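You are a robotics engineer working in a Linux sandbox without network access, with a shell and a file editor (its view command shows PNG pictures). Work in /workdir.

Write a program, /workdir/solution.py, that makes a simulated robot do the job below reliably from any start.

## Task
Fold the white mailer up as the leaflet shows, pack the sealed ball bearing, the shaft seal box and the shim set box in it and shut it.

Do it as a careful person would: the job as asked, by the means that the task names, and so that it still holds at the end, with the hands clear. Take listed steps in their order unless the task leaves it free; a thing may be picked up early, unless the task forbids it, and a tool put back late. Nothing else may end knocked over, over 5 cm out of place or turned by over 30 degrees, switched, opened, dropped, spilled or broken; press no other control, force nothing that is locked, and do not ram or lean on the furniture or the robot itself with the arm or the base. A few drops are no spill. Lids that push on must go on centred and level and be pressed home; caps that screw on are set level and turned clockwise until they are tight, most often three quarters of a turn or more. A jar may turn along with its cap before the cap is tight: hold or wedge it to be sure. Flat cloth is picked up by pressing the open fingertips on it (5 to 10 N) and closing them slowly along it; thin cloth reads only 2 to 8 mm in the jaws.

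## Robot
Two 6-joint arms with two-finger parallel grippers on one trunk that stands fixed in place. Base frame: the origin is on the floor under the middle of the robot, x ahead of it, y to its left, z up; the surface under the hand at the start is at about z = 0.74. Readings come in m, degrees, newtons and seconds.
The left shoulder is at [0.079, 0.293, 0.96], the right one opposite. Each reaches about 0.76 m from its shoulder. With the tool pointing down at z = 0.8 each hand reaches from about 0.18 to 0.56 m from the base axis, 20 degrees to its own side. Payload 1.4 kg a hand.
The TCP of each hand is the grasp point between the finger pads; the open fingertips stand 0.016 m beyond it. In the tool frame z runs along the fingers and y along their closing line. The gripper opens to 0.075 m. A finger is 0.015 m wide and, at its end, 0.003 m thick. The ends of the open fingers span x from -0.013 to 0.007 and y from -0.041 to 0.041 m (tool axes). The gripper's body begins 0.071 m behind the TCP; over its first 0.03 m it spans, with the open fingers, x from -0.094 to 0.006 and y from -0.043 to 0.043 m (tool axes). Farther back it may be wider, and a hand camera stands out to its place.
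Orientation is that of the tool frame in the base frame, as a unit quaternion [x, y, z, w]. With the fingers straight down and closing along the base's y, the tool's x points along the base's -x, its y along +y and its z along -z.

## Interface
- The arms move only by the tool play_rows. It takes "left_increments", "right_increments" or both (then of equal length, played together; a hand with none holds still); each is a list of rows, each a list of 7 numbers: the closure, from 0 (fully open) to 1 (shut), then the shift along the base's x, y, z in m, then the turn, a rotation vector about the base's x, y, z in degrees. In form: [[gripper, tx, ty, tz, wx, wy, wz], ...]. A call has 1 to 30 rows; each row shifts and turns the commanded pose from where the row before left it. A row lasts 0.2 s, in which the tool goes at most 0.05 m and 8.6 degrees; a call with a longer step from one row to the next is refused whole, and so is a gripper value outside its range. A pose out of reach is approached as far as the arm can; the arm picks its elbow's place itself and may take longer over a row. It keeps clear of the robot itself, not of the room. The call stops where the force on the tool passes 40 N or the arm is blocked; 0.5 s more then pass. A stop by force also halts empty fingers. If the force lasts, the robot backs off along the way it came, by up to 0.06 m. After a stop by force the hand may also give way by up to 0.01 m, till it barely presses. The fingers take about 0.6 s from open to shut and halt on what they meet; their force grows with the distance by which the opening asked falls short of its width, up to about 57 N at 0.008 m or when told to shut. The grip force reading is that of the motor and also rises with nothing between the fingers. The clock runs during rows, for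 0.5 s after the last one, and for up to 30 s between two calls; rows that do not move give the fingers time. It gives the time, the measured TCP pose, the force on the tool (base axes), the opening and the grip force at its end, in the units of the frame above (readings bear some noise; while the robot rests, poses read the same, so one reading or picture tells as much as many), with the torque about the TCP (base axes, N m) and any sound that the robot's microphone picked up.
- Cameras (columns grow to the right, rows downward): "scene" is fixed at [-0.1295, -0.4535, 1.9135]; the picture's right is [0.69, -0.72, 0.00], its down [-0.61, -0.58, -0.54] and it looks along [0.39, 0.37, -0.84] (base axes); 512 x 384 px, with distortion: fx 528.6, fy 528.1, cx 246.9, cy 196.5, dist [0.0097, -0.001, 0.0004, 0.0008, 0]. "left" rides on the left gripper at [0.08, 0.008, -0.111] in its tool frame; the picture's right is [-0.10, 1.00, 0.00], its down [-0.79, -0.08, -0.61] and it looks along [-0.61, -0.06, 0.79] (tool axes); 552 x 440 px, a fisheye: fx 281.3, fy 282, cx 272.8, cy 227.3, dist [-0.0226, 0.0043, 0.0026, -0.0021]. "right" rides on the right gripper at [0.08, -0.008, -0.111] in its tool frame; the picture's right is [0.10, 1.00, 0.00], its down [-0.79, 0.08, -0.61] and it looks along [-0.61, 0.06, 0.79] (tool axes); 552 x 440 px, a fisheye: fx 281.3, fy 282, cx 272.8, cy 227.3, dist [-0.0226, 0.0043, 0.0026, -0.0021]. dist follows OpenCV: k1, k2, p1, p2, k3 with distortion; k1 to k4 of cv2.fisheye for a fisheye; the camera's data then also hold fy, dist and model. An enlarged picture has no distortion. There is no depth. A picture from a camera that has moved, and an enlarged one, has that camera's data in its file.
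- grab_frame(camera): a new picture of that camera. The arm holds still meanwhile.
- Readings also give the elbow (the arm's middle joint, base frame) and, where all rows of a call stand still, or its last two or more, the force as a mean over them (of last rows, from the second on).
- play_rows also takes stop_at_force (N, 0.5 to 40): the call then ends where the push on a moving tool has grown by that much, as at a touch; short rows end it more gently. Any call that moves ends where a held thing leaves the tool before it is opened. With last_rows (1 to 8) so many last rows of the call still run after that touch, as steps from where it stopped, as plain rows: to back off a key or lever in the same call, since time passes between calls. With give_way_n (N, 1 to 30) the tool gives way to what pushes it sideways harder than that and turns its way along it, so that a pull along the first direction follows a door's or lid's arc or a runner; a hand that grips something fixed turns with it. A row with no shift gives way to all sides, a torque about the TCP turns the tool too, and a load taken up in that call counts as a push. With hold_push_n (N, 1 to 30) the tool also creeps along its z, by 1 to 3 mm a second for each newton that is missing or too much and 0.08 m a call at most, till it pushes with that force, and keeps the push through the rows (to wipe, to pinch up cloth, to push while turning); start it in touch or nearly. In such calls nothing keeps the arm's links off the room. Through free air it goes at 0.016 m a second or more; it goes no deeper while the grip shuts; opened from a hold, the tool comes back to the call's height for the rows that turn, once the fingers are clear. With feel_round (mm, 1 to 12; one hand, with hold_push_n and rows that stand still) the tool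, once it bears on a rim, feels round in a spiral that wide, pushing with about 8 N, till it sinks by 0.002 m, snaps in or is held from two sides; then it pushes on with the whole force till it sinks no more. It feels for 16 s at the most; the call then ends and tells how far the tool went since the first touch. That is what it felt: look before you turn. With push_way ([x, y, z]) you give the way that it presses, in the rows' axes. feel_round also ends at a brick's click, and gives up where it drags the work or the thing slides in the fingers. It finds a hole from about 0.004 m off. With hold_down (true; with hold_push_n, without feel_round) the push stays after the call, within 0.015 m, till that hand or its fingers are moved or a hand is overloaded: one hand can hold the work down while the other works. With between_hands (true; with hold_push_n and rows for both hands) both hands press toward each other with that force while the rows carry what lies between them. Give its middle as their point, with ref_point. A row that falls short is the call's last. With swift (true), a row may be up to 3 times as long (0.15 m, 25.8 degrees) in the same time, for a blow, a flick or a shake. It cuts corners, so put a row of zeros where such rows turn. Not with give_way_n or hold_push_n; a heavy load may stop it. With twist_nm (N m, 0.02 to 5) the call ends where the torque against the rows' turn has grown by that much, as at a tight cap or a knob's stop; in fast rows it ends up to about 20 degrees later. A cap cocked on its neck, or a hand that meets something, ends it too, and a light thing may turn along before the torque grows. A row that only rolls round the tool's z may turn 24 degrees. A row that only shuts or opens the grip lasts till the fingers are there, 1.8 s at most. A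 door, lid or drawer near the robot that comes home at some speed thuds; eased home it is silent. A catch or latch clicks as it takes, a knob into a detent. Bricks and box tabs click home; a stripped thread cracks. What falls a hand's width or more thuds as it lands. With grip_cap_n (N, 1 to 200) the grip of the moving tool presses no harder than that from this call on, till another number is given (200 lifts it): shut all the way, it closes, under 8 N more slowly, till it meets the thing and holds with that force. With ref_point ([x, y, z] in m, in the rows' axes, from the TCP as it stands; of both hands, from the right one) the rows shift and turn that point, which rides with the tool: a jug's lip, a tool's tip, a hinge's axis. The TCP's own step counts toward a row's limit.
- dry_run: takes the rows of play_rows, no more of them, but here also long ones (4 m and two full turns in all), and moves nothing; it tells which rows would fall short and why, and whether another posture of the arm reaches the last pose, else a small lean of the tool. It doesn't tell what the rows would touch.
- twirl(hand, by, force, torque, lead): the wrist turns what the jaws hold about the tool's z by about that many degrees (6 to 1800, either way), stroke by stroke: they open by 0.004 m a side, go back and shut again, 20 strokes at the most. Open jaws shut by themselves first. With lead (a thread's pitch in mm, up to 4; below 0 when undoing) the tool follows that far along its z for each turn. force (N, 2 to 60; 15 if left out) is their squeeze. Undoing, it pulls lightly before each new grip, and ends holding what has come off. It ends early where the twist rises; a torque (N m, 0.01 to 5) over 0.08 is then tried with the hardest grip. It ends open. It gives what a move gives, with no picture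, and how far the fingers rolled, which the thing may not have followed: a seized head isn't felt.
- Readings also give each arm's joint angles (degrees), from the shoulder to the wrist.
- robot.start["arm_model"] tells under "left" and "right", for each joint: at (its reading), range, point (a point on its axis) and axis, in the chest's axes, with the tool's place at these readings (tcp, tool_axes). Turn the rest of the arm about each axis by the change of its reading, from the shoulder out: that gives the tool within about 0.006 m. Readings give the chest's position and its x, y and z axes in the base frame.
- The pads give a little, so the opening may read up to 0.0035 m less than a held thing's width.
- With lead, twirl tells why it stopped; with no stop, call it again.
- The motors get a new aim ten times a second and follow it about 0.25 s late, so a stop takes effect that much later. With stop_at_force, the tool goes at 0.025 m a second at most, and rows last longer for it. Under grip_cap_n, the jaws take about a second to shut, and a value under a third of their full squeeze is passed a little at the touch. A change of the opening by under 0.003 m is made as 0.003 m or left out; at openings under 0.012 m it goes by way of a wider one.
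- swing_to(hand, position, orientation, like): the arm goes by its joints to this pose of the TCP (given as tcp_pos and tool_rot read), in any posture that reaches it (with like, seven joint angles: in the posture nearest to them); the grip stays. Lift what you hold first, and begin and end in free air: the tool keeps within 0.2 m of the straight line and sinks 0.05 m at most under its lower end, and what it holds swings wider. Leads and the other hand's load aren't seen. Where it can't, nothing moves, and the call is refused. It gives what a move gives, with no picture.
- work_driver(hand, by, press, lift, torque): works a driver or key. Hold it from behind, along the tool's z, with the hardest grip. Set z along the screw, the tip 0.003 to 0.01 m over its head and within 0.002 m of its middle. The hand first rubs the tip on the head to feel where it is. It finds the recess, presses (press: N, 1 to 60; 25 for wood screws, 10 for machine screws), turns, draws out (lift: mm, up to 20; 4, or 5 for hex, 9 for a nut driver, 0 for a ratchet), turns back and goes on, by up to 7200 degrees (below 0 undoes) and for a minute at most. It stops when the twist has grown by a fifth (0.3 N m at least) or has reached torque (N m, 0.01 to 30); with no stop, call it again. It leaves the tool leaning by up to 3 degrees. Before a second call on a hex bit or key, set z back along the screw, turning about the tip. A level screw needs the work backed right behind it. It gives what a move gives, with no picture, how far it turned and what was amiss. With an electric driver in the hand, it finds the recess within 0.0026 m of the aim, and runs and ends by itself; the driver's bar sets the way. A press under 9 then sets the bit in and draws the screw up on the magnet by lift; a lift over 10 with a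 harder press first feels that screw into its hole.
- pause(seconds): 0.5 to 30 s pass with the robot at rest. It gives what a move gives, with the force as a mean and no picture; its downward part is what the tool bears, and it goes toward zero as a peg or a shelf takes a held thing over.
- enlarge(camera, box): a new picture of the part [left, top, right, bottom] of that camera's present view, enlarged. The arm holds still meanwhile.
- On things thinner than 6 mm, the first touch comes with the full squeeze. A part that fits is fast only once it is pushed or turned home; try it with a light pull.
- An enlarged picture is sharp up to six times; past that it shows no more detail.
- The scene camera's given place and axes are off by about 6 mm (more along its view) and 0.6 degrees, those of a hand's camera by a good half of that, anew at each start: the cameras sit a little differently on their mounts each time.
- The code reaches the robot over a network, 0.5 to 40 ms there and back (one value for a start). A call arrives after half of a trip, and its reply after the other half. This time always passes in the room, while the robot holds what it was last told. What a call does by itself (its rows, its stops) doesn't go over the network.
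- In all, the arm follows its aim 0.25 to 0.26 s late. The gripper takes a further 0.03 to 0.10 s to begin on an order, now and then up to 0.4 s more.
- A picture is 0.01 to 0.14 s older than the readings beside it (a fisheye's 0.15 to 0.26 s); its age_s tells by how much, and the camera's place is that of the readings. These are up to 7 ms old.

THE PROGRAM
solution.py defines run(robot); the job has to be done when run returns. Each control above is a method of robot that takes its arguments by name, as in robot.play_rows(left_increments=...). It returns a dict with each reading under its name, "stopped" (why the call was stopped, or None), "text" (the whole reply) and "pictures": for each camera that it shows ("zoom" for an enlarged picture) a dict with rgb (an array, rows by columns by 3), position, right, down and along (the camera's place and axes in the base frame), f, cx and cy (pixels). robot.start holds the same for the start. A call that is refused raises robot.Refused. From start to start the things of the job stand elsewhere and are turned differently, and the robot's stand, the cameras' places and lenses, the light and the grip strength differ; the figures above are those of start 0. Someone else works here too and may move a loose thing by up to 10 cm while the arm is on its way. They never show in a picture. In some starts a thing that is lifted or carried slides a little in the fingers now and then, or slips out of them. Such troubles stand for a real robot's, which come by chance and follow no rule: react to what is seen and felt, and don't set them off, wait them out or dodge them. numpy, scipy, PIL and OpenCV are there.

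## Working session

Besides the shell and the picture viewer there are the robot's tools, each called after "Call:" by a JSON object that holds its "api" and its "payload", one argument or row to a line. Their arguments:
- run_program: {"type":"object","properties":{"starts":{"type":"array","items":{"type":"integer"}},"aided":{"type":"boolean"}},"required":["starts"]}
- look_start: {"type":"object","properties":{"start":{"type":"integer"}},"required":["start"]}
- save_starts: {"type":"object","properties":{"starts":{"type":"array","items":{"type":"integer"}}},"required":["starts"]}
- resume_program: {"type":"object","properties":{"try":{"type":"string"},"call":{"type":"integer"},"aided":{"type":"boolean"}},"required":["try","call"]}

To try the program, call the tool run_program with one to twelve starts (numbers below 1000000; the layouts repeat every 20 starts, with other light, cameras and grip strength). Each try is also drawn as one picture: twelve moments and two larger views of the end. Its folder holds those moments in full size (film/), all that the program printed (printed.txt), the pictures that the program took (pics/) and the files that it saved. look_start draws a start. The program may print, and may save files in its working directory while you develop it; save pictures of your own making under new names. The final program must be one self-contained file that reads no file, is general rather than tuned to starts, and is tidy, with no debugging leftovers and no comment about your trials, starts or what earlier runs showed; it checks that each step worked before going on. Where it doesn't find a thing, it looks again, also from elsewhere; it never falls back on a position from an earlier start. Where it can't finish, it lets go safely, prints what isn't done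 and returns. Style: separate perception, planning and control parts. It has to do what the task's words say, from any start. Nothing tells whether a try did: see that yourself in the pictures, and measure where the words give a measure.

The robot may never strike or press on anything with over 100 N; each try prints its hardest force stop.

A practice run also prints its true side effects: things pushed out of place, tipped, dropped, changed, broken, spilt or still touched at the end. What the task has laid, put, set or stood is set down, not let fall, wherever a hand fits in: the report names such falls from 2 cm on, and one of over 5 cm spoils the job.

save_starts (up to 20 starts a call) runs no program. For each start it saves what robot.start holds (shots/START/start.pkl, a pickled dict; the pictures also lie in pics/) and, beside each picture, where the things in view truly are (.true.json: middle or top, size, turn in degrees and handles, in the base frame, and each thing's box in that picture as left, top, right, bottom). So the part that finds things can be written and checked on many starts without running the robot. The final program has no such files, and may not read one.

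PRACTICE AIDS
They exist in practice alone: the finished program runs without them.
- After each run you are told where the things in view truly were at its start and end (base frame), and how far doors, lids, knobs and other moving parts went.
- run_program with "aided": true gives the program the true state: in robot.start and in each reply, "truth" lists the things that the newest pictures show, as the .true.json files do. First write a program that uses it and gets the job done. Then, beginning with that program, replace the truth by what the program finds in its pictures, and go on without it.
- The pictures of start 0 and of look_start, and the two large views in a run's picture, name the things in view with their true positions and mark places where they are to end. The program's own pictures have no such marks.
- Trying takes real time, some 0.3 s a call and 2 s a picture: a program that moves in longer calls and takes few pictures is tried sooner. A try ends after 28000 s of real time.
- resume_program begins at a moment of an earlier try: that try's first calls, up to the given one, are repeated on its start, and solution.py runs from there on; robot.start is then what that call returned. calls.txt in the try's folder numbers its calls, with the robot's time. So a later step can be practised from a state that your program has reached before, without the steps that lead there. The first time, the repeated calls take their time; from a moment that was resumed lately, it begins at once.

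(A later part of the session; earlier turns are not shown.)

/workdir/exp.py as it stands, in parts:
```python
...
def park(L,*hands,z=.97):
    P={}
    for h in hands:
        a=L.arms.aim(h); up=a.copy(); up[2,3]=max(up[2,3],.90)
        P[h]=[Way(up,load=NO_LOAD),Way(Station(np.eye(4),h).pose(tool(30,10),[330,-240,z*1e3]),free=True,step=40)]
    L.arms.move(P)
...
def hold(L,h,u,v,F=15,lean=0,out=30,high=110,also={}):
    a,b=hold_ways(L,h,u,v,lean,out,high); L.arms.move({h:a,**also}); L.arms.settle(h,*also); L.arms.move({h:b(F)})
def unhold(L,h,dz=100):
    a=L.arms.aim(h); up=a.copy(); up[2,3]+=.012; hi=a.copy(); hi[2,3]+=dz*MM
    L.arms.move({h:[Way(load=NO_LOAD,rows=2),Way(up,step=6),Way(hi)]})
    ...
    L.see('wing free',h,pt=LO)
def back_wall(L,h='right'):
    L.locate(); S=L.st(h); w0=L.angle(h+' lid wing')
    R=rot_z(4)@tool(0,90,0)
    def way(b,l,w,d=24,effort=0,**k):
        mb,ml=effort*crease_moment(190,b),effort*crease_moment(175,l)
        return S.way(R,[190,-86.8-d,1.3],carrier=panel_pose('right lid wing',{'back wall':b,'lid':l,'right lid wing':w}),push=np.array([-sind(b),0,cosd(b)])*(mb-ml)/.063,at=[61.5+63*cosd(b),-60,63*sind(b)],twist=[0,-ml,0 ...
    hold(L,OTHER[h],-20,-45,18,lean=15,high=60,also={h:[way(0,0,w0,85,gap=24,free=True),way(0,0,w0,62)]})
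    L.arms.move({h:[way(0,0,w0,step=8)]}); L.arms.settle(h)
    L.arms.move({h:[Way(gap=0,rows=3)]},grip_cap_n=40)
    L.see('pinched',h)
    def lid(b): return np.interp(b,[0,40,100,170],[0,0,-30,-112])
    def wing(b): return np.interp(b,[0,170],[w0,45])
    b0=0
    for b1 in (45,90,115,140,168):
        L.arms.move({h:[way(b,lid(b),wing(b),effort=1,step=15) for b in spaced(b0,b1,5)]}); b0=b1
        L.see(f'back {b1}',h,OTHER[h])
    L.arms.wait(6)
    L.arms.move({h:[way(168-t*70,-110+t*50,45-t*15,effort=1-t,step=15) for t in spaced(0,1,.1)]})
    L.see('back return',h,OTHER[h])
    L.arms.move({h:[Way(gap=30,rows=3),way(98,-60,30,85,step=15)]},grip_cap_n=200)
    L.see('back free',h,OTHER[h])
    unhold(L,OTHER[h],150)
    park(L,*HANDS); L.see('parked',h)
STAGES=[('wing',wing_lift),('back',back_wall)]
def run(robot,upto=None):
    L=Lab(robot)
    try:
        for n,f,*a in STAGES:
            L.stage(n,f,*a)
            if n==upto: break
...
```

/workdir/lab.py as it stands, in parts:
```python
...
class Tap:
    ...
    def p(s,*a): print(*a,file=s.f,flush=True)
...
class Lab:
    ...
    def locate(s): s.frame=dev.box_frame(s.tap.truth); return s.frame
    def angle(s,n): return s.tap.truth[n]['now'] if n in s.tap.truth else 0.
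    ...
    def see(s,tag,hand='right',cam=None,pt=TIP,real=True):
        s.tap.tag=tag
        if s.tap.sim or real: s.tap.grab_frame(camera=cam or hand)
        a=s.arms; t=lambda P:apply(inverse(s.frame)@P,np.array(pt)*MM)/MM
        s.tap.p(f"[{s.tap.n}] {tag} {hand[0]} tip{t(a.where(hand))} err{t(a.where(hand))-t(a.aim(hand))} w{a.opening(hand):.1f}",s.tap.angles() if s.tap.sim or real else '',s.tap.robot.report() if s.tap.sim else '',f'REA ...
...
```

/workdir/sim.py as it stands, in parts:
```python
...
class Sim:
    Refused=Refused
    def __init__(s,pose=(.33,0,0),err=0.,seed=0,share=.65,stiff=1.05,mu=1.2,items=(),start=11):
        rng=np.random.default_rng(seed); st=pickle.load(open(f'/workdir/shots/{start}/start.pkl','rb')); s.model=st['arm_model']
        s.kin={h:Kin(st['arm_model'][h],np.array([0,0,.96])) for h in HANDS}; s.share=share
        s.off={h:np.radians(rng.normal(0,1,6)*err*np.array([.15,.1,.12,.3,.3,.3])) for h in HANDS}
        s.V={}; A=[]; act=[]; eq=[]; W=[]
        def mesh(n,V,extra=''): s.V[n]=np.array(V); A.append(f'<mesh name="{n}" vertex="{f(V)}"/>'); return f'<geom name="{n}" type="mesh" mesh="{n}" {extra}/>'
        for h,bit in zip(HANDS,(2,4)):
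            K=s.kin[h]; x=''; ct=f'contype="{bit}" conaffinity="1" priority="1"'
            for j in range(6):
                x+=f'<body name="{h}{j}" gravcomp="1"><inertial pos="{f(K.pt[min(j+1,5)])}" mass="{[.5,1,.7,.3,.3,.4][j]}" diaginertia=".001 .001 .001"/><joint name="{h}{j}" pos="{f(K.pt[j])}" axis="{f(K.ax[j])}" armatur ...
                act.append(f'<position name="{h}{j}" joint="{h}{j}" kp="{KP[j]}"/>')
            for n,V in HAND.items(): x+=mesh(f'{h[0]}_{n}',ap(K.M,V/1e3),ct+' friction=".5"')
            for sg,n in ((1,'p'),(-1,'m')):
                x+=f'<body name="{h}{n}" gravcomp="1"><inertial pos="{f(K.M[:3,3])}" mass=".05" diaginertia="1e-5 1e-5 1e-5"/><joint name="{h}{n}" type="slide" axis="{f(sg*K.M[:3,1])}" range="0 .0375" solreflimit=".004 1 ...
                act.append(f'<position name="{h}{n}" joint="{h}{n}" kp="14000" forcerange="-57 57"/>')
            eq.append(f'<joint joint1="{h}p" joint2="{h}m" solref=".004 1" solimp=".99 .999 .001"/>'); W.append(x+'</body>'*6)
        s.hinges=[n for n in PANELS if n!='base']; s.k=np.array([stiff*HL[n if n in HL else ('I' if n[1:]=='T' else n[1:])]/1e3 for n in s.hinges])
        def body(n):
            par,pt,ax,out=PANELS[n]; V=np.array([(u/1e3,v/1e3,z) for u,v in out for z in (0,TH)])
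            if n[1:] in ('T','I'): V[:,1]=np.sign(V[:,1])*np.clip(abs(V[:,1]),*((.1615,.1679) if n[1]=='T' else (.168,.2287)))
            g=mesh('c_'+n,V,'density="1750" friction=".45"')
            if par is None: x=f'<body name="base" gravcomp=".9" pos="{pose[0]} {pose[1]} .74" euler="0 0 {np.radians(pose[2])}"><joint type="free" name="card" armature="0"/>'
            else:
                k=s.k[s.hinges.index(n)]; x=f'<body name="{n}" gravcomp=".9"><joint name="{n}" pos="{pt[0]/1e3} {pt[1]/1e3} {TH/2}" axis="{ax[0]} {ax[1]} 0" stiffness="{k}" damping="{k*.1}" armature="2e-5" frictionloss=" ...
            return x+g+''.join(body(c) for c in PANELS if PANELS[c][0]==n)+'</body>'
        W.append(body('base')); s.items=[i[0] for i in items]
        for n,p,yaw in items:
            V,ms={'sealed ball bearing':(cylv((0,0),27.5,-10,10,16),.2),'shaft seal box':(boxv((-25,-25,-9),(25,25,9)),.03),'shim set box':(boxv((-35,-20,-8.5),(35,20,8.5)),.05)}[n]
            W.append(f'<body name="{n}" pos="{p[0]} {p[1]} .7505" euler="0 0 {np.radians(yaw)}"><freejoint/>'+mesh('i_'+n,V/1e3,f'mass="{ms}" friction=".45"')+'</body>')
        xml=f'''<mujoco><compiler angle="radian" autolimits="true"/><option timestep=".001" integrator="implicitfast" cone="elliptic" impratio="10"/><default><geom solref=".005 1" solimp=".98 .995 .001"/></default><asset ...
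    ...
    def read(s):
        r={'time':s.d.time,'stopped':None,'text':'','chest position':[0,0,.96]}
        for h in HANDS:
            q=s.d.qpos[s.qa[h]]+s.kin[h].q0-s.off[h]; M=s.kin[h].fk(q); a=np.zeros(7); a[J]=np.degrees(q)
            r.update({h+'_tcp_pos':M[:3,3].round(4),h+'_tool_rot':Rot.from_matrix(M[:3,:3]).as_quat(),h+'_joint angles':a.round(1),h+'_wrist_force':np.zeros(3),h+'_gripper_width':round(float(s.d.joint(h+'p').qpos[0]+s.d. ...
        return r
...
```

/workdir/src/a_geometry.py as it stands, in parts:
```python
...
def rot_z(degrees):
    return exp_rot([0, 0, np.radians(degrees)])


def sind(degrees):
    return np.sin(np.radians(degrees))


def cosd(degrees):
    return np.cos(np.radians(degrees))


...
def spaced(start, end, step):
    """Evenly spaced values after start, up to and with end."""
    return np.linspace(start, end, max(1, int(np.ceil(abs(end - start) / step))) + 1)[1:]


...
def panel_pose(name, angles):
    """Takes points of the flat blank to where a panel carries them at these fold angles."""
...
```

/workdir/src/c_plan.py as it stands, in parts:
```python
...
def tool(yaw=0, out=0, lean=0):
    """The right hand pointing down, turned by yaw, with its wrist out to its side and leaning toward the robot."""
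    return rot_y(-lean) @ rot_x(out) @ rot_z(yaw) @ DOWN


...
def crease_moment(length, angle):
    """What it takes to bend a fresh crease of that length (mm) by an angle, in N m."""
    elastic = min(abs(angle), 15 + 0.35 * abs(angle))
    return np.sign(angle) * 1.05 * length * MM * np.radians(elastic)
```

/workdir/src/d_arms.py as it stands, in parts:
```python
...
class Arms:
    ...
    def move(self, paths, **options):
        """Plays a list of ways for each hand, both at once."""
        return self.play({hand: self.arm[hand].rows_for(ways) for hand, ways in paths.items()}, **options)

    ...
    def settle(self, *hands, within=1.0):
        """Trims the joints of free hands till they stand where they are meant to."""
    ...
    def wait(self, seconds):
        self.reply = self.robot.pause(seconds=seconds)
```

View /workdir/tmp/a.png

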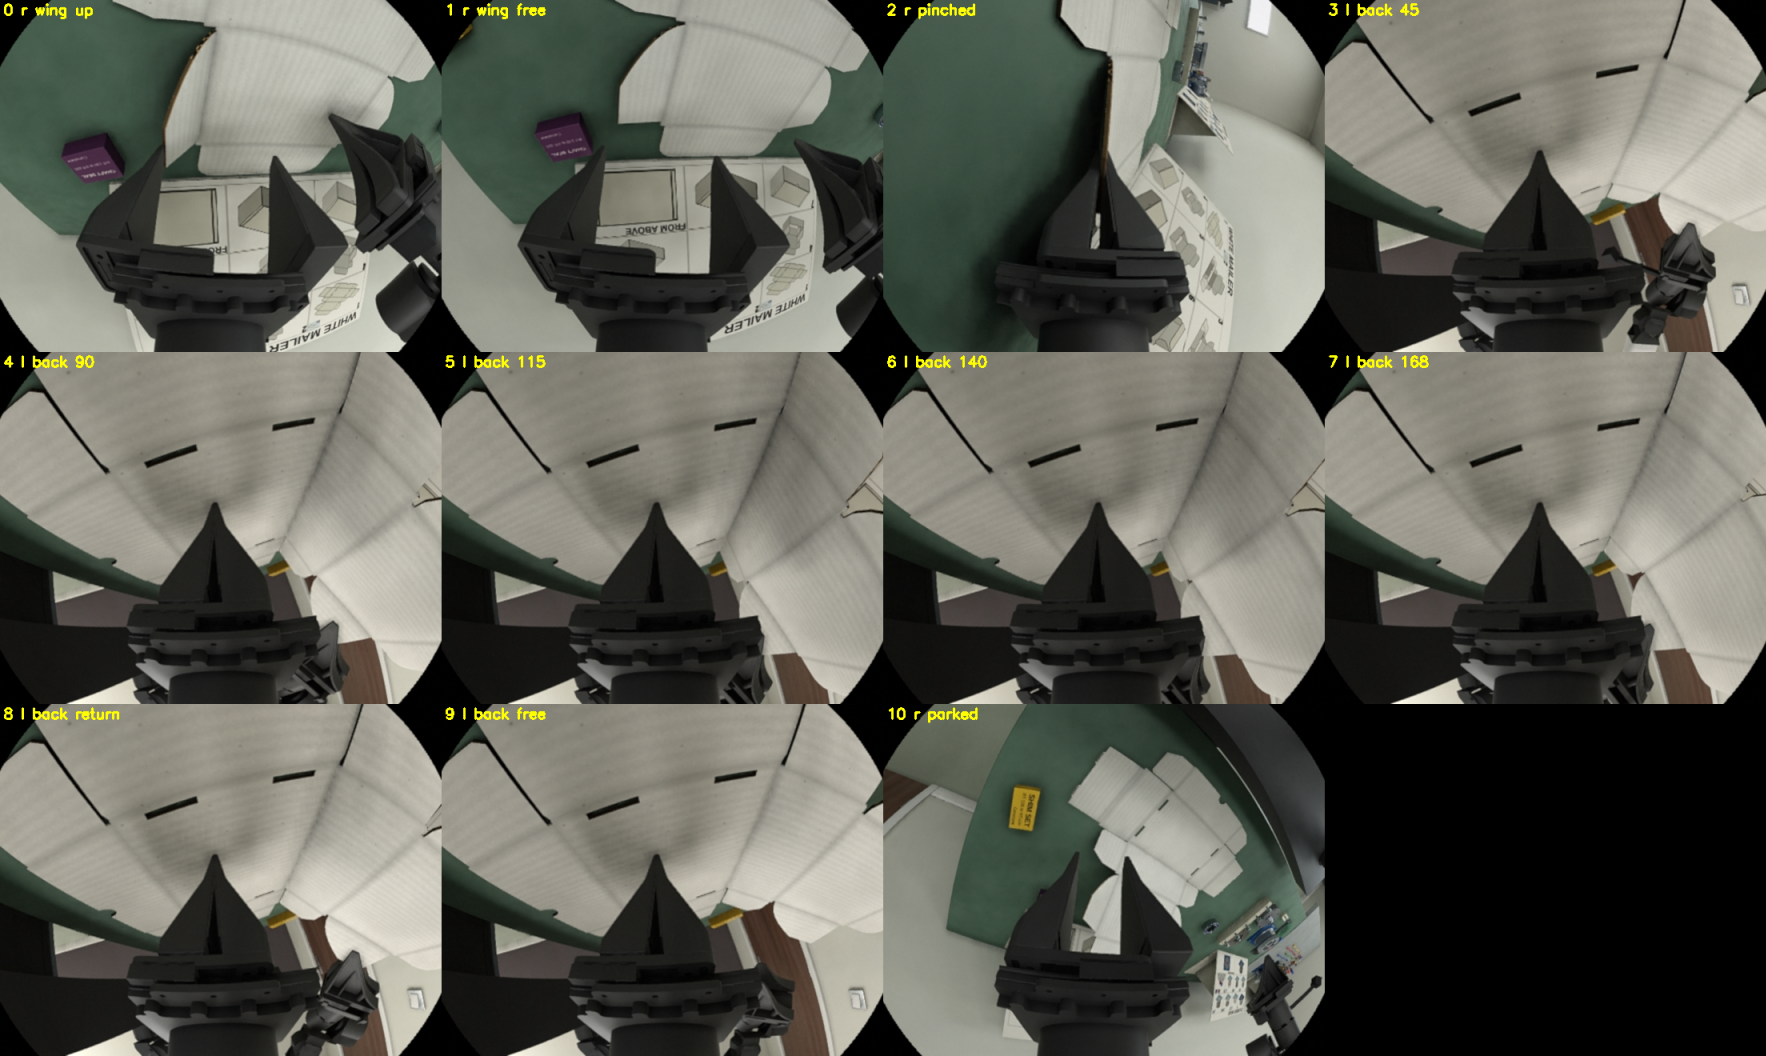

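View /workdir/runs/017_start11/film.png

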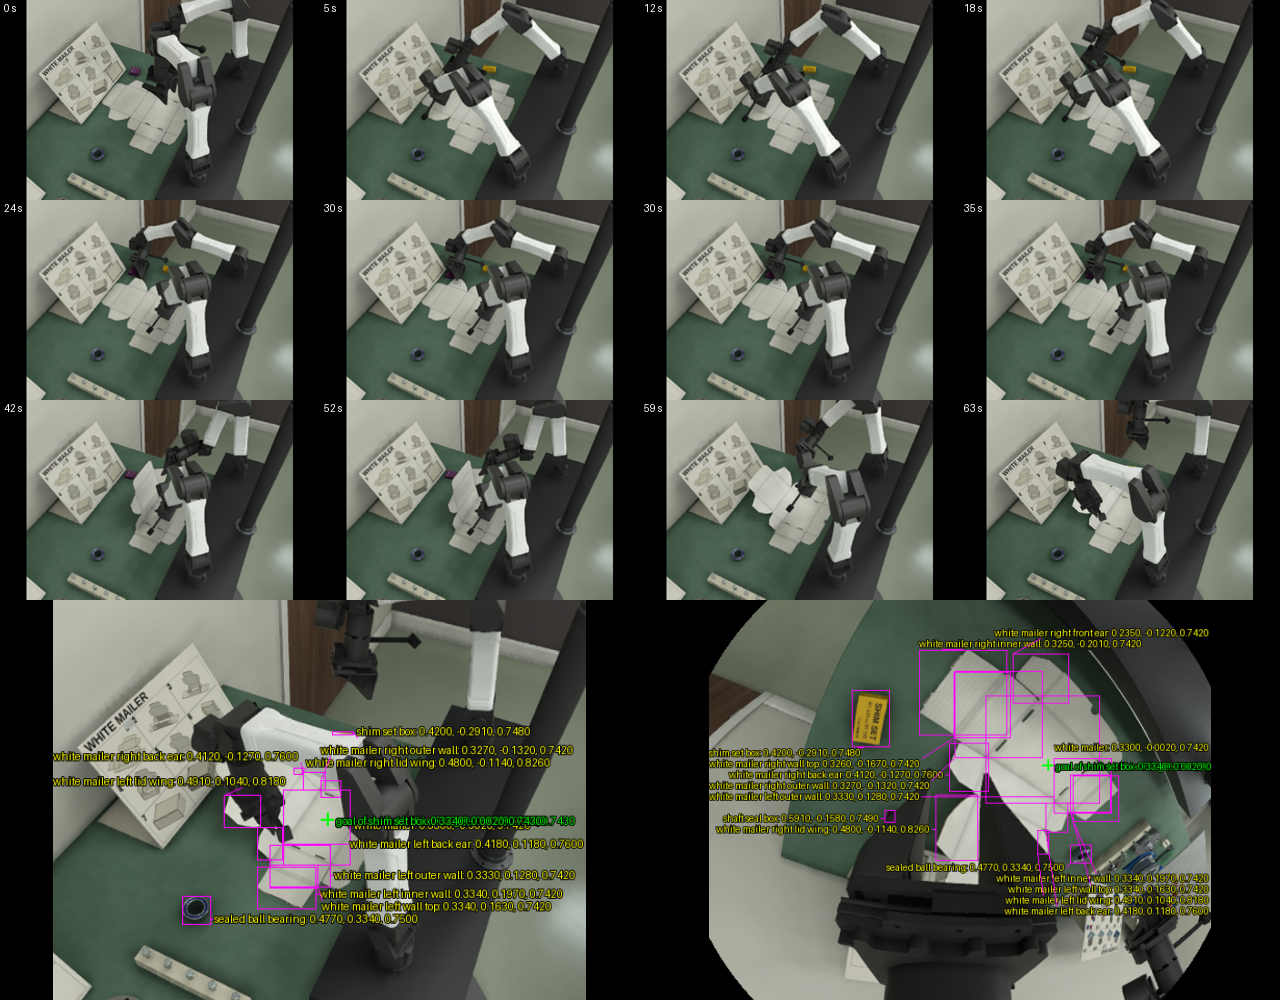

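```bash
cd /workdir && ls runs/017_start11 runs/017_start11/film && python3 - <<'E'
import pickle,numpy as np
st,log=pickle.load(open('runs/017_start11/log.pkl','rb'))
for l in log:
    if l[0]=='move':
        r=l[1]; print(round(r['time'],1),l[2][:4],l[3],r['right_wrist_force'],r['right_wrist_torque'],r['right_joint angles'],'|',r['left_wrist_force'],r.get('sound'))
E
```

```text
runs/017_start11:
calls.txt
film
film.png
log.pkl
log.txt
pics
printed.txt
solution.py

runs/017_start11/film:
00_0s.png
01_5s.png
02_12s.png
03_18s.png
04_24s.png
05_30s.png
06_30s.png
07_35s.png
08_42s.png
09_52s.png
10_59s.png
11_63s.png
4.4 play  [-0.1, 0.5, 2.1] [-0.03, -0.01, -0.07] [18.3, 49.8, 0.0, 83.2, 25.2, 85.0, 17.7] | [0.5, -1.0, -0.1] None
5.3 play  [-3.1, 0.1, 0.4] [-0.04, 0.04, -0.02] [18.3, 50.0, 0.0, 83.1, 24.9, 85.0, 17.4] | [-0.6, -0.7, -0.7] None
6.2 play  [-2.7, -0.8, -0.1] [-0.05, 0.03, -0.03] [18.3, 50.0, 0.0, 83.1, 24.9, 85.0, 17.5] | [-1.2, -0.2, -0.4] None
7.1 play  [-2.0, -0.7, 0.9] [-0.07, 0.01, -0.01] [18.3, 50.0, 0.0, 83.0, 24.6, 85.0, 17.5] | [2.5, -1.1, -0.6] None
8.8 play  [-3.0, -0.4, 0.1] [-0.08, -0.01, 0.02] [18.3, 50.0, 0.0, 83.0, 24.6, 85.0, 17.5] | [-0.5, -1.4, 18.9] None
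10.0 play  [1.4, 0.7, 1.0] [-0.08, 0.03, 0.01] [18.3, 50.8, 0.0, 83.1, 23.4, 85.0, 17.5] | [-1.2, -1.0, 18.6] None
11.5 play  [-4.8, -8.1, 1.3] [-0.11, -0.04, 0.04] [19.7, 51.4, 0.0, 82.0, 23.2, 84.6, 18.5] | [-0.7, -0.3, 17.6] None
14.6 play  [-1.6, -6.3, 3.5] [-0.26, -0.02, 0.01] [22.5, 49.1, 0.0, 74.8, 33.1, 86.4, 20.9] | [-0.3, -1.5, 16.1] None
17.6 play wing up [-0.6, 0.7, -1.0] [-0.02, -0.03, -0.04] [18.6, 44.1, 0.0, 76.7, 36.4, 85.2, 18.2] | [0.6, -1.0, 17.0] None
19.7 play wing up [0.1, 0.3, -1.2] [-0.03, -0.04, -0.05] [18.6, 44.1, 0.0, 76.7, 36.9, 85.1, 18.1] | [0.4, -0.3, -0.7] None
20.8 paus wing free [-1.9, -1.0, -0.7] [-0.03, -0.05, -0.01] [18.6, 44.1, 0.0, 76.7, 36.9, 85.1, 18.1] | [-0.4, 0.4, -1.2] None
24.2 play wing free [0.3, 0.0, 1.2] [-0.09, -0.09, 0.02] [-0.5, 89.0, 0.0, 26.8, 76.1, 25.5, -9.9] | [0.2, 0.6, 1.5] None
25.1 play wing free [-1.3, -0.5, 0.0] [-0.02, -0.08, 0.05] [-0.5, 89.2, 0.0, 26.1, 76.7, 25.4, -9.1] | [0.6, -1.0, -0.7] None
26.0 play wing free [-1.3, 0.1, -0.6] [-0.07, -0.02, 0.02] [-0.5, 89.6, 0.0, 22.9, 77.6, 25.4, -9.1] | [0.8, 0.2, -1.8] None
26.9 play wing free [1.9, -0.3, -1.4] [-0.01, 0.0, 0.01] [-0.5, 89.1, 0.0, 23.9, 77.1, 25.4, -9.1] | [-0.6, -0.8, 1.3] None
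28.7 play wing free [2.3, -1.4, -1.0] [-0.01, 0.04, 0.0] [-0.5, 89.1, 0.0, 24.0, 77.0, 25.4, -9.1] | [-2.3, 1.1, 23.4] None
30.2 play wing free [3.4, -2.9, 1.0] [-0.19, -0.07, -0.03] [2.8, 84.6, 0.0, 35.8, 61.8, 24.1, -0.4] | [-1.1, 1.3, 21.7] None
31.1 play wing free [-2.0, -0.9, 2.5] [-0.04, -0.06, 0.02] [3.4, 85.1, 0.0, 34.7, 62.1, 25.0, -0.3] | [-2.2, 1.1, 24.4] None
32.2 play wing free [3.0, -3.5, 6.0] [-0.29, -0.22, -0.07] [3.4, 84.9, 0.0, 35.4, 61.6, 24.7, -0.3] | [-1.2, 1.5, 22.7] None
33.1 play wing free [-4.8, -0.7, 7.0] [-0.19, -0.23, -0.05] [3.4, 85.9, 0.0, 33.5, 63.1, 24.4, -0.5] | [-2.1, 0.7, 23.2] None
35.2 play wing free [-0.6, -0.6, 5.1] [-0.21, -0.29, 0.03] [3.3, 86.0, 0.0, 35.0, 61.6, 25.3, -0.7] | [-2.3, 1.0, 23.8] None
37.5 play pinched [5.5, -1.1, -1.2] [0.02, -0.06, -0.07] [5.5, 37.0, 0.0, 111.6, -10.2, 34.5, 1.8] | [-2.5, 2.6, 25.2] None
40.0 play back 45 [6.2, 0.0, -0.6] [0.03, -0.44, -0.08] [9.7, 16.2, 0.0, 147.2, -47.4, 45.3, 1.9] | [-3.9, 3.6, 25.6] None
41.5 play back 90 [8.5, 1.3, 0.2] [-0.01, -0.7, -0.12] [12.9, 12.1, 0.0, 157.0, -57.5, 51.9, 1.2] | [-3.4, 3.0, 27.3] None
43.1 play back 115 [4.2, -4.5, 11.8] [-0.46, -0.52, 0.05] [15.3, 12.2, 0.0, 159.7, -61.7, 57.6, 1.7] | [-1.3, 1.8, 24.0] None
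45.0 play back 140 [4.0, -2.6, 15.7] [-0.75, -0.34, 0.13] [17.4, 16.8, 0.0, 159.8, -68.3, 63.8, 2.4] | [-1.3, 0.6, 22.4] None
51.5 paus back 168 [3.7, -1.9, 15.1] [-0.7, -0.36, 0.14] [17.4, 17.1, 0.0, 159.7, -68.6, 64.0, 2.6] | [-0.5, 1.8, 23.3] None
54.0 play back 168 [0.9, 1.0, 1.0] [-0.22, -0.3, 0.0] [6.0, 27.8, 0.0, 121.0, -12.3, 37.6, 0.3] | [-2.9, 1.7, 26.0] None
56.3 play back return [-0.6, 1.4, -2.4] [-0.05, -0.05, -0.03] [-2.3, 23.0, 0.0, 121.2, 12.1, 29.7, -11.5] | [-1.5, 2.8, 24.7] None
59.2 play back free [0.0, 0.2, -1.2] [-0.02, 0.01, -0.01] [-2.3, 23.0, 0.0, 121.0, 12.9, 29.6, -12.0] | [-0.1, -0.6, -1.4] None
62.4 play back free [-0.4, -0.1, -1.3] [0.05, -0.01, 0.0] [9.5, 10.8, 0.0, 93.0, 76.5, 80.9, -19.9] | [-1.2, -0.3, -1.3] None
63.4 paus parked [0.6, 0.2, -0.5] [0.05, -0.03, -0.01] [9.5, 10.8, 0.0, 93.0, 76.5, 81.0, -19.9] | [-2.0, 0.1, -1.6] None
```

```bash
cd /workdir && python3 - <<'E'
import pickle,numpy as np
st=pickle.load(open('shots/11/start.pkl','rb'))
m=st['arm_model']['right']
for k,v in m.items(): print(k,v)
E
cat tmp/feas.py | head -60; sed -n 120,192p dev.py
```

```text
at [31.01, 15.39, 0.0, 93.96, 70.11, 89.25, 30.25]
range [[-148.0, 173.0], [-88.0, 118.0], [0.0, 0.0], [2.0, 175.0], [-88.0, 88.0], [2.0, 178.0], [-118.0, 118.0]]
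point [[0.06, -0.3, -0.0409], [0.0771, -0.2897, 0.0], [0.0771, -0.2897, 0.0], [0.1372, -0.2536, 0.2545], [0.3523, -0.1243, 0.23], [0.3868, -0.1036, 0.1564], [0.353, -0.1234, 0.1207]]
axis [[0.0, 0.0, 1.0], [-0.5151, 0.8571, 0.0], [0.0, 0.0, 0.0], [-0.5151, 0.8571, 0.0], [-0.5151, 0.8571, 0.0], [-0.8571, -0.5151, -0.0095], [0.0014, 0.0162, -0.9999]]
slides [False, False, False, False, False, False, False]
tcp [0.3092, -0.1218, -0.0104]
tool_axes [[-0.9999, -0.0133, -0.0016], [-0.0133, 0.9998, 0.0161], [0.0014, 0.0162, -0.9999]]
import sys; sys.path.insert(0,'/workdir')
from lab import *
import itertools
st=pickle.load(open('/workdir/shots/11/start.pkl','rb')); A=Arm('right',st); c=A.chain
S=Station(pose(np.eye(3),[.32,0,.74]),'right')
for U,g,w0,w1,ab in itertools.product((185,),(-25,-10,5),(35,50,65,85),(None,),(55,70)):
    w1=w1 or w0; R=rot_z(g)@tool(0,90,0); q=None; out=[]; Q=[]
    for b,l,w,d in [(0,0,w0,70),(0,0,w0,24),(45,0,w0,24),(90,ab-90,w0,24),(130,ab-130,w1,24),(168,ab-168,w1,24),(98,-60,w1,24),(98,-60,w1,70)]:
        G=S.pose(R,[U,-86.8-d,1.3],carrier=panel_pose('right lid wing',{'back wall':b,'lid':l,'right lid wing':w}))
        q,m=c.solve(G,A.seed_for(G) if q is None else q); Q.append(np.degrees(q)); out.append((m*1e3,(apply(G,[.082,0,-.111])[2]-.74)*1e3,apply(G,[.082,0,-.111])[0]*1e3))
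    out=np.array(out); Q=np.array(Q)
    print(U,g,w0,ab,'miss',out[:,0].round().astype(int),'camz',out[:,1].min().round(),'camx',out[:,2].min().round(),'J3',Q[:,2].min().round(),Q[:,2].max().round(),'J4',Q[:,3].min().round(),Q[:,3].max().round(),'J5',Q[:,4].min().round(),'J6',Q[:,5].min().round(),Q[:,5].max().round())
    def save(s): pickle.dump((s.robot.start,s.log),open('log.pkl','wb'))
def box_frame(truth):
    t=truth['white mailer']; return T(Rz(t['yaw']+90),[t['centre'][0],t['centre'][1],0.74])
def montage(ims,cols,path,scale=1):
    h=max(i.shape[0] for i in ims); w=max(i.shape[1] for i in ims); rows=-(-len(ims)//cols)
    M=np.zeros((rows*h,cols*w,3),np.uint8)
    for k,i in enumerate(ims): M[k//cols*h:k//cols*h+i.shape[0],k%cols*w:k%cols*w+i.shape[1]]=i[...,:3]
    if scale!=1: M=cv2.resize(M,None,fx=scale,fy=scale,interpolation=cv2.INTER_AREA if scale<1 else cv2.INTER_CUBIC)
    cv2.imwrite(path,M[...,::-1])
def last_run():
    import glob; return sorted(glob.glob('/workdir/runs/*'))[-1]

KP=np.array([75,75,75,10,10,10.]); DEAD=np.radians([0.35,1.4,0.9,0.8,1.0,0.6]); SAG=np.radians([0,.03,.08,1.0,1.0,.8])
def grav(K,q):
    M,p,a=K.chain(q); ms=[(1.5,(p[1]+p[2])/2,1),(1.0,(p[2]+p[3])/2,2),(.45,p[3],3),(.4,p[4],4),(.7,ap(M,[-.04,0,-.1]),5)]
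    return np.array([sum(np.cross(c-p[j],[0,0,-9.81*m])@a[j] for m,c,l in ms if l>=j) for j in range(6)])
class Ctl(Dev):
    """true-pose control with joint friction feed-forward"""
    def __init__(s,robot,off,start=None):
        super().__init__(robot)
        st=pickle.load(open(f'/workdir/shots/{start}/start.pkl','rb')) if 'arm_model' not in robot.start else robot.start
        s.kin={h:Kin(st['arm_model'][h],np.array(st['chest position'])) for h in HANDS}
        s.off={h:np.radians(off[h]) for h in HANDS}
        s.qd={h:read_q(s.r,h) for h in HANDS}; s.dir={h:np.zeros(6) for h in HANDS}; s.bias={h:np.zeros(6) for h in HANDS}
        s.force={h:np.zeros(3) for h in HANDS}; s.pt={h:np.array([0,0,.016]) for h in HANDS}
        s.goal={h:s.true(h) for h in HANDS}; s.B=box_frame(s.truth) if 'white mailer' in s.truth else None
    def true(s,h,q=None):
        q=read_q(s.r,h) if q is None else q; K=s.kin[h]; return K.fk(q+s.off[h]+SAG*grav(K,q))
    def solve(s,h,G,q):
        K=s.kin[h]; e=s.off[h]+SAG*grav(K,q); qt,err=K.ik(G,q+e); q=qt-e
        if err>2e-3 or (q<K.lim[:,0]+.02).any() or (q>K.lim[:,1]-.02).any(): s.p('  REACH',h,round(err,4),np.degrees(q).round(0))
        return np.clip(q,K.lim[:,0]+.03,K.lim[:,1]-.03)
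    def mv(s,step=0.02,deg=5,grips=None,kw={},ff=True,force={},**tg):
        paths={}
        for h,Ts in tg.items():
            Ts=Ts if isinstance(Ts,list) else [Ts]; A=s.goal[h]; P=[]
            for G in Ts: P+=s.seg(A,G,step,deg); A=G
            s.goal[h]=A; out=[]; q=s.qd[h]; last=s.cmd[h]
            F0=s.force[h]; F1=s.B[:3,:3]@np.array(force[h],float) if h in force else F0; s.force[h]=F1
            if h in force: P=P+[P[-1]]*max(0,3-len(P))
            for i,G in enumerate(P):
                qn=s.solve(h,G,q); dq=qn-q; q=qn
                if ff: s.dir[h]=np.clip(s.dir[h]+dq/np.radians(.15),-1,1)
                F=F0+(F1-F0)*min(1,(i+1)/3); M,Jm=s.kin[h].jac(q); tau=Jm.T@np.r_[F,np.cross(M[:3,:3]@s.pt[h],F)]
                C=s.kin[h].fk(q+DEAD*s.dir[h]+s.bias[h]+tau/KP); out+=s.seg(last,C,.045,8); last=C
            s.qd[h]=q; paths[h]=out
        r=s.play(paths,grips,**kw)
        if r['stopped']:
            for h in tg: s.sync(h)
        return r
    def sync(s,h):
        s.qd[h]=read_q(s.r,h); s.dir[h]=np.zeros(6); s.bias[h]=np.zeros(6); s.goal[h]=s.true(h); s.cmd[h]=s.pose(h)
    def fix(s,*hs,n=3,tol=0.001):
        for _ in range(n):
            paths={}
            for h in hs:
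                e=s.qd[h]-read_q(s.r,h)
                if np.linalg.norm(s.true(h)[:3,3]-s.goal[h][:3,3])<tol: continue
                for j in range(6):
                    if abs(e[j])<np.radians(.12): continue
                    if np.sign(e[j])*s.dir[h][j]>.99: s.bias[h][j]+=e[j]*.9
                    else: s.dir[h][j]=np.sign(e[j]); s.bias[h][j]+=e[j]*.3
                paths[h]=s.seg(s.cmd[h],s.kin[h].fk(s.qd[h]+DEAD*s.dir[h]+s.bias[h]),.045,8); paths[h]+=paths[h][-1:]
            if not paths: break
            s.play(paths)
    def tip(s,h,pt=(0,0,.016)): return ap(inv(s.B),ap(s.true(h),pt))*1e3
    def at(s,R,p,pt=(0,0,.016)):
        R=s.B[:3,:3]@R; return T(R,ap(s.B,np.array(p)/1e3)-R@np.array(pt))
    def st(s,tag,h,pt=(0,0,.016),cam=None):
        if cam:
            for c in cam.split(): s.pic(c,tag=tag)
        s.p(f"{tag} {h[0]} tip {s.tip(h,pt).round(1)} goal {(ap(inv(s.B),ap(s.goal[h],pt))*1e3).round(0)} F {s.F(h)} w {s.r[h+'_gripper_width']}",s.angles() if cam else '')
OFF11={'left':[-1.1,0.5,-0.6,2.7,2.9,0.3],'right':[-0.1,-1.0,0.9,-1.6,-0.3,-0.4]}
```

View /workdir/runs/017_start11/film/09_52s.png

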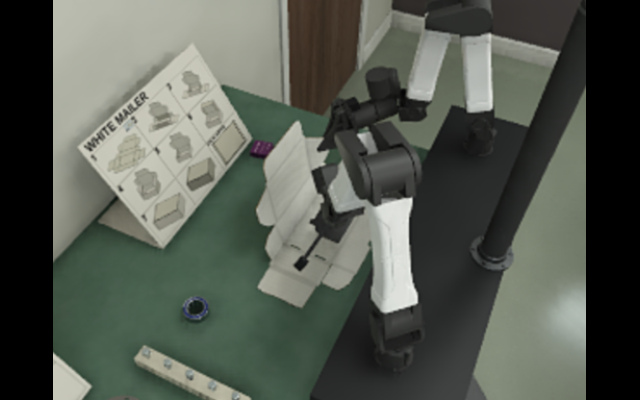

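```bash
cd /workdir && python3 - <<'E'
import re
s=open('exp.py').read()
a=s.index('def back_wall'); b=s.index('STAGES=')
s=s[:a]+'''def back_wall(L,h='right'):
    L.locate(); S=L.st(h); w0=L.angle(h+' lid wing')
    R=rot_z(-12)@tool(0,90,0)
    def way(b,l,w,d=15,effort=0,**k):
        mb,ml=effort*2*crease_moment(190,b),effort*2*crease_moment(175,l)
        return S.way(R,[165,-86.8-d,1.3],carrier=panel_pose('right lid wing',{'back wall':b,'lid':l,'right lid wing':w}),push=np.array([-sind(b),0,cosd(b)])*(mb-ml)/.063,at=[61.5+63*cosd(b),-60,63*sind(b)],twist=[0,-ml,0],**k)
    hold(L,OTHER[h],-30,-45,18,lean=20,high=60,also={h:[way(0,0,w0+12,85,gap=24,free=True),way(0,0,w0+5,58)]})
    L.arms.move({h:[way(0,0,w0,step=8)]}); L.arms.settle(h)
    L.arms.move({h:[Way(gap=0,rows=3)]},grip_cap_n=200)
    L.see('pinched',h)
    cur=np.array([0,0,w0])
    for goal in [(45,0,20),(80,0,20),(80,-20,20),(80,-45,20),(110,-70,20),(140,-95,20),(168,-115,20)]:
        goal=np.array(goal,float); n=int(abs(goal-cur).max()/5)+1
        L.arms.move({h:[way(*(cur+(goal-cur)*t),effort=1,step=15) for t in spaced(0,1,1/n)]}); cur=goal
        L.see(f'back {goal}',h,OTHER[h]); r=L.arms.reply; L.tap.p('   F',r[h+'_wrist_force'],r[h+'_wrist_torque'],r[h+'_joint angles'])
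        if goal[1]<-40 and L.angle('lid')>-22: break
    else: L.arms.wait(6)
    goal=np.array([cur[0]*.6,cur[1]*.5,20])
    L.arms.move({h:[way(*(cur+(goal-cur)*t),effort=1-t,step=15) for t in spaced(0,1,.1)]})
    L.see('back return',h,OTHER[h])
    for w in (-10,-35):
        L.arms.move({h:[way(*goal[:2],x,step=15) for x in spaced(w+25,w,5)]})
        L.see(f'wing {w}',h); r=L.arms.reply; L.tap.p('   F',r[h+'_wrist_force'],r[h+'_wrist_torque'],r[h+'_joint angles'])
    L.arms.move({h:[way(*goal[:2],x,step=15) for x in spaced(-35,-10,5)]})
    L.arms.move({h:[Way(gap=30,rows=3),way(*goal[:2],-10,85,step=15)]},grip_cap_n=200)
    L.see('back free',h,OTHER[h])
    unhold(L,OTHER[h],150)
    park(L,*HANDS); L.see('parked',h)
'''+s[b:]
open('exp.py','w').write(s)
E
python3 exp.py 2>&1 | tail -30
```

```text
[9] wing up r tip[196.8 -76.4  57.7] err[ 1.8 37.4  9.7] w75.0  box 331,0,1 y0 t0 L|l_fm:16 
[14] wing up r tip[197.7 -81.9  60.3] err[ 2.7 31.9 12.3] w75.0 RLW=39 box 331,0,1 y0 t0 L|l_fm:17 rW|r_fm:8 
[17] wing free r tip[ 196.7 -149.3   84.2] err[1.8 0.7 4.2] w75.0 RLW=39 box 331,0,1 y0 t0 L|l_fm:16 
== wing done: call 17 t=27
[28] pinched r tip[166.3 -99.6   8.5] err[ 1.3 -1.1 -2.2] w1.9 BW=2 RLW=38 box 333,-1,1 y0 t0 base|l_fm:22 rW|r_fm:64 rW|r_fp:67 
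[30] back [45.  0. 20.] r tip[ 127.7 -101.6   85.1] err[-3.3 -0.7  6.9] w0.7 BW=55 L=-6 RLW=17 box 337,-2,1 y-1 t0 base|l_fm:30 rW|r_fp:71 rW|r_fm:78 
Traceback (most recent call last):
  File "/workdir/exp.py", line 69, in <module>
    import sim; run(sim.Sim(pose=(.331,0,0)),*sys.argv[1:])
                ~~~^^^^^^^^^^^^^^^^^^^^^^^^^^^^^^^^^^^^^^^^
  File "/workdir/exp.py", line 64, in run
    L.stage(n,f,*a)
    ~~~~~~~^^^^^^^^
  File "/workdir/lab.py", line 64, in stage
    fn(s,*a); s.done.append(name)
    ~~^^^^^^
  File "/workdir/exp.py", line 45, in back_wall
    L.see(f'back {goal}',h,OTHER[h]); r=L.arms.reply; L.tap.p('   F',r[h+'_wrist_force'],r[h+'_wrist_torque'],r[h+'_joint angles'])
                                                                                         ~^^^^^^^^^^^^^^^^^^^
KeyError: 'right_wrist_torque'
```

```bash
cd /workdir && sed -i "s/h+'_wrist_force':np.zeros(3),/h+'_wrist_force':np.zeros(3),h+'_wrist_torque':np.zeros(3),/; s/share=.65,stiff=1.05/share=.65,stiff=2.0/" sim.py && python3 exp.py 2>&1 | tail -30; cat runs/017_start11/calls.txt | sed -n 10,15p
```

```text
[9] wing up r tip[196.8 -76.4  57.7] err[ 1.8 37.4  9.7] w75.0  box 331,0,1 y0 t0 L|l_fm:17 
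[14] wing up r tip[195.9 -82.7  56.7] err[ 0.9 31.1  8.6] w75.0 RLW=33 box 331,0,1 y0 t0 L|l_fm:17 rW|r_fm:8 
[17] wing free r tip[ 196.7 -149.3   84.2] err[1.8 0.7 4.2] w75.0 RLW=33 box 331,0,1 y0 t0 L|l_fm:16 
== wing done: call 17 t=27
[26] pinched r tip[ 167.2 -103.4    6. ] err[ 2.2 -4.  -3.4] w1.2 RLW=32 box 334,-2,1 y0 t0 base|l_fm:19 rW|r_fm:68 rW|r_fp:71 
[28] back [45.  0. 20.] r tip[ 131.8 -106.2   81.2] err[ 0.7 -5.3  3. ] w0.0 BW=49 RLW=17 box 338,-2,1 y-3 t0 base|l_fm:43 rW|r_fp:72 rW|r_fm:63 
   F [0. 0. 0.] [0. 0. 0.] [  2.7  50.6   0.  127.9 -79.5  25.4  31.2]
[30] back [80.  0. 20.] r tip[ 76.2 -99.1 111.5] err[-4.5  4.1  2.3] w2.4 BW=81 LFE=2 LOW=2 L=-3 RLW=15 T=2 box 336,-2,5 y-3 t2 base|l_fm:35 rW|r_fp:73 rW|r_fm:80 lBE|lO:23 REACH {'right': (np.float64(0.0441), [5, 39, 145, -87, 23, 2])}
   F [0. 0. 0.] [0. 0. 0.] [  5.1  39.3   0.  144.8 -87.8  23.2   5.3]
[32] back [ 80. -20.  20.] r tip[  85.1 -103.7  101.8] err[-5.8 -2.  -1.2] w2.4 BW=80 LFE=2 L=-19 RLW=16 box 333,-1,1 y-4 t0 base|l_fm:24 rW|r_fp:56 rW|r_fm:61 lBE|lO:6 REACH {'right': (np.float64(0.0388), [5, 40, 144, -87, 24, 6])}
   F [0. 0. 0.] [0. 0. 0.] [  3.8  42.7   0.  141.4 -86.6  24.6  20.3]
[34] back [ 80. -45.  20.] r tip[  94.3 -105.9   90.4] err[-8.2 -5.  -0.4] w2.4 BW=83 L=-47 RLW=15 box 331,-1,1 y-5 t0 base|l_fm:29 rW|r_fp:66 rW|r_fm:73 REACH {'right': (np.float64(0.0108), [4, 44, 140, -87, 27, 24])}
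   F [0. 0. 0.] [0. 0. 0.] [  2.7  42.6   0.  134.1 -66.3  23.7  33. ]
[36] back [110. -70.  20.] r tip[  60.7 -104.8   90.7] err[-6.7 -3.9  0.1] w2.5 BW=109 L=-68 RLW=15 box 330,-1,1 y-6 t0 base|l_fm:37 rW|r_fp:57 rW|r_fm:62 
   F [0. 0. 0.] [0. 0. 0.] [  3.4  42.4   0.  144.2 -81.4  25.3  33. ]
[38] back [140. -95.  20.] r tip[  34.8 -102.5   75.2] err[-5.1 -0.1 -0.4] w2.4 BW=136 L=-93 RLW=16 box 329,-1,1 y-6 t0 base|l_fm:23 rW|r_fp:59 rW|r_fm:58 rBE|rO:2 REACH {'right': (np.float64(0.0117), [5, 44, 149, -87, 27, 26])}
   F [0. 0. 0.] [0. 0. 0.] [  4.6  44.1   0.  149.7 -86.2  27.1  29.6]
[40] back [ 168. -115.   20.] r tip[  16.8 -100.9   72. ] err[-8.3  5.4 18.7] w2.4 BW=143 LBE=-10 L=-89 RBE=-10 RLW=10 box 326,-3,1 y-7 t0 base|l_fm:42 rW|r_fp:87 rW|r_fm:66 base|lBE:96 base|rBE:95 lBE|lO:12 rBE|rO:11 REACH {'right': (np.float64(0.0308), [4, 47, 150, -87, 25, 15])}
   F [0. 0. 0.] [0. 0. 0.] [  4.6  45.8   0.  150.9 -89.7  21.4  20.2]
[43] back return r tip[  63.7 -107.3   94.1] err[-11.6  -6.4  -0.6] w2.5 BW=95 LBE=-3 L=-49 RBE=-3 RLW=11 box 326,-3,1 y-9 t0 base|l_fm:28 rW|r_fp:72 rW|r_fm:58 base|lBE:84 base|rBE:83 REACH {'right': (np.float64(0.0277), [5, 46, 151, -87, 26, 17])}
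[45] wing -10 r tip[ 93.3 -97.5  91.1] err[10.4  2.9  4.8] w2.4 BW=87 L=-45 T=2 box 333,-2,1 y-3 t0 base|l_fm:22 rW|r_fp:78 rW|r_fm:76 REACH {'right': (np.float64(0.0547), [2, 57, 121, -87, 4, 45])}
   F [0. 0. 0.] [0. 0. 0.] [  2.7  56.3   0.  120.8 -86.6   7.2  47.9]
[47] wing -35 r tip[ 95.5 -82.1  89.7] err[  5.3 -10.7  11. ] w2.4 BW=94 L=-53 box 336,4,1 y1 t0 base|l_fm:47 rW|r_fp:77 rW|r_fm:99 L|r_fm:45 REACH {'right': (np.float64(0.1275), [7, 61, 114, -87, 4, 50])}
   F [0. 0. 0.] [0. 0. 0.] [  5.2  60.1   0.  112.8 -87.    2.7  53.8]
[50] back free r tip[  95.6 -154.6   77.2] err[ 0.3 -1.2 -0.1] w30.0 BW=84 L=-50 RLW=16 box 331,-2,1 y-2 t0 base|l_fm:39 rW|r_fp:391 L|r_fm:70 rW|r_fm:144 L|r_fp:281 REACH {'right': (np.float64(0.1121), [6, 60, 115, -87, 4, 49])}
[53] parked r tip[  -1.5 -240.1  231.9] err[-0.4 -0.1  1.9] w30.0 BW=84 L=-50 RLW=16 box 331,-2,1 y-2 t0 base|l_fm:19 
== back done: call 53 t=79
10 17.6 s play_rows
11 19.7 s play_rows
12 19.8 s grab_frame
13 20.8 s pause
14 24.2 s play_rows
15 25.1 s play_rows
```

```bash
cd /workdir && python3 - <<'E'
s=open('exp.py').read()
s=s.replace("R=rot_z(-12)@tool(0,90,0)","R=rot_z(4)@tool(0,90,0)").replace("[165,-86.8-d,1.3]","[170,-86.8-d,1.3]").replace("d=15,effort","d=17,effort")
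s=s.replace("[(45,0,20),(80,0,20),(80,-20,20),(80,-45,20),(110,-70,20),(140,-95,20),(168,-115,20)]","[(45,0,30),(80,0,32),(80,-20,32),(80,-45,32),(110,-70,32),(140,-95,35),(168,-118,35)]")
s=s.replace("cur[1]*.5,20]","cur[1]*.5,28]")
a=s.index("    for w in (-10,-35)"); b=s.index("    L.arms.move({h:[Way(gap=30,rows=3)")
s=s[:a]+s[b:]
s=s.replace("way(*goal[:2],-10,85,step=15)","way(*goal,85,step=15)")
open('exp.py','w').write(s)
E
python3 exp.py 2>&1 | tail -22 | cut -c1-220
```

```text
[14] wing up r tip[195.9 -82.7  56.7] err[ 0.9 31.1  8.6] w75.0 RLW=33 box 331,0,1 y0 t0 L|l_fm:17 rW|r_fm:8 
[17] wing free r tip[ 196.7 -149.3   84.2] err[1.8 0.7 4.2] w75.0 RLW=33 box 331,0,1 y0 t0 L|l_fm:16 
== wing done: call 17 t=27
[28] pinched r tip[ 169.7 -101.4    7.9] err[-0.2 -0.3 -2.7] w2.5 BW=2 RLW=33 box 332,0,1 y0 t0 base|l_fm:22 rW|r_fm:58 rW|r_fp:57 
[30] back [45.  0. 30.] r tip[ 129.3 -101.    83.3] err[-2.8  0.5 -0.9] w2.5 BW=47 L=-2 RLW=30 box 332,1,1 y0 t0 base|l_fm:25 rW|r_fp:57 rW|r_fm:59 
   F [0. 0. 0.] [0. 0. 0.] [  6.6  34.8   0.  119.3 -19.7  34.1   2.5]
[32] back [80.  0. 32.] r tip[  69.  -102.2  107.8] err[-2.6 -1.1 -2.1] w2.5 BW=80 RLW=32 box 331,1,1 y0 t0 base|l_fm:28 rW|r_fp:56 rW|r_fm:59 
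   F [0. 0. 0.] [0. 0. 0.] [ 10.1  29.5   0.  154.9 -81.4  41.8  -1.3]
[34] back [ 80. -20.  32.] r tip[  83.9 -103.8  104.8] err[-3.4 -2.5 -2.4] w2.5 BW=80 L=-20 RLW=31 box 331,0,1 y-1 t0 base|l_fm:28 rW|r_fp:55 rW|r_fm:60 
   F [0. 0. 0.] [0. 0. 0.] [  8.3  22.8   0.  141.8 -44.2  38.9   2.8]
[36] back [ 80. -45.  32.] r tip[ 100.4 -105.1   94. ] err[-4.1 -3.9 -2.9] w2.5 BW=80 L=-47 RLW=32 box 330,-0,1 y-1 t0 base|l_fm:29 rW|r_fp:55 rW|r_fm:60 
   F [0. 0. 0.] [0. 0. 0.] [  6.7  30.    0.  119.7  -6.   35.7   5.8]
[38] back [110. -70.  32.] r tip[  63.  -105.5   94. ] err[-5.7 -4.3 -2.8] w2.5 BW=110 L=-71 RLW=31 box 329,-0,1 y-2 t0 base|l_fm:37 rW|r_fp:55 rW|r_fm:62 
   F [0. 0. 0.] [0. 0. 0.] [  7.7  22.9   0.  133.5 -17.8  37.1   6.4]
[40] back [140. -95.  35.] r tip[  31.1 -104.7   79. ] err[-7.  -4.  -1.9] w2.4 BW=139 LBE=-4 L=-95 RBE=-4 RLW=33 box 329,-0,1 y-2 t0 base|l_fm:23 rW|r_fp:59 rW|r_fm:59 rBE|rO:9 base|lBE:29 base|rBE:29 lBE|lO:10 
   F [0. 0. 0.] [0. 0. 0.] [ 10.   19.7   0.  146.3 -33.1  41.6   7.7]
[42] back [ 168. -118.   35.] r tip[  23.8 -103.9   76.3] err[ 2.6 -3.2 20.9] w2.5 BW=145 LBE=-18 L=-94 RBE=-18 RLW=30 box 329,0,1 y-2 t0 base|l_fm:22 rW|r_fp:62 rW|r_fm:57 base|lBE:167 base|rBE:167 lBE|lO:9 rBE|rO:9 
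   F [0. 0. 0.] [0. 0. 0.] [  9.6  24.    0.  154.1 -55.2  39.8   8.8]
[45] back return r tip[  82.  -102.1   97.6] err[ 4.  -0.3 -1.8] w2.5 BW=96 LBE=-9 L=-54 RBE=-9 RLW=28 box 332,2,1 y-1 t0 base|l_fm:24 rW|r_fp:61 rW|r_fm:58 base|lBE:95 base|rBE:94 
[47] back free r tip[  57.5 -162.   124.2] err[ 0.6 -0.1  0.9] w30.0 BW=86 LBE=-9 L=-53 RBE=-9 RLW=31 box 332,2,1 y-1 t0 base|l_fm:19 rW|r_fm:0 
[50] parked r tip[  -1.1 -239.6  231.8] err[-0.1  0.5  1.8] w30.0 BW=86 LBE=-9 L=-53 RBE=-9 RLW=31 box 332,2,1 y-1 t0 base|l_fm:18 
== back done: call 50 t=63
```

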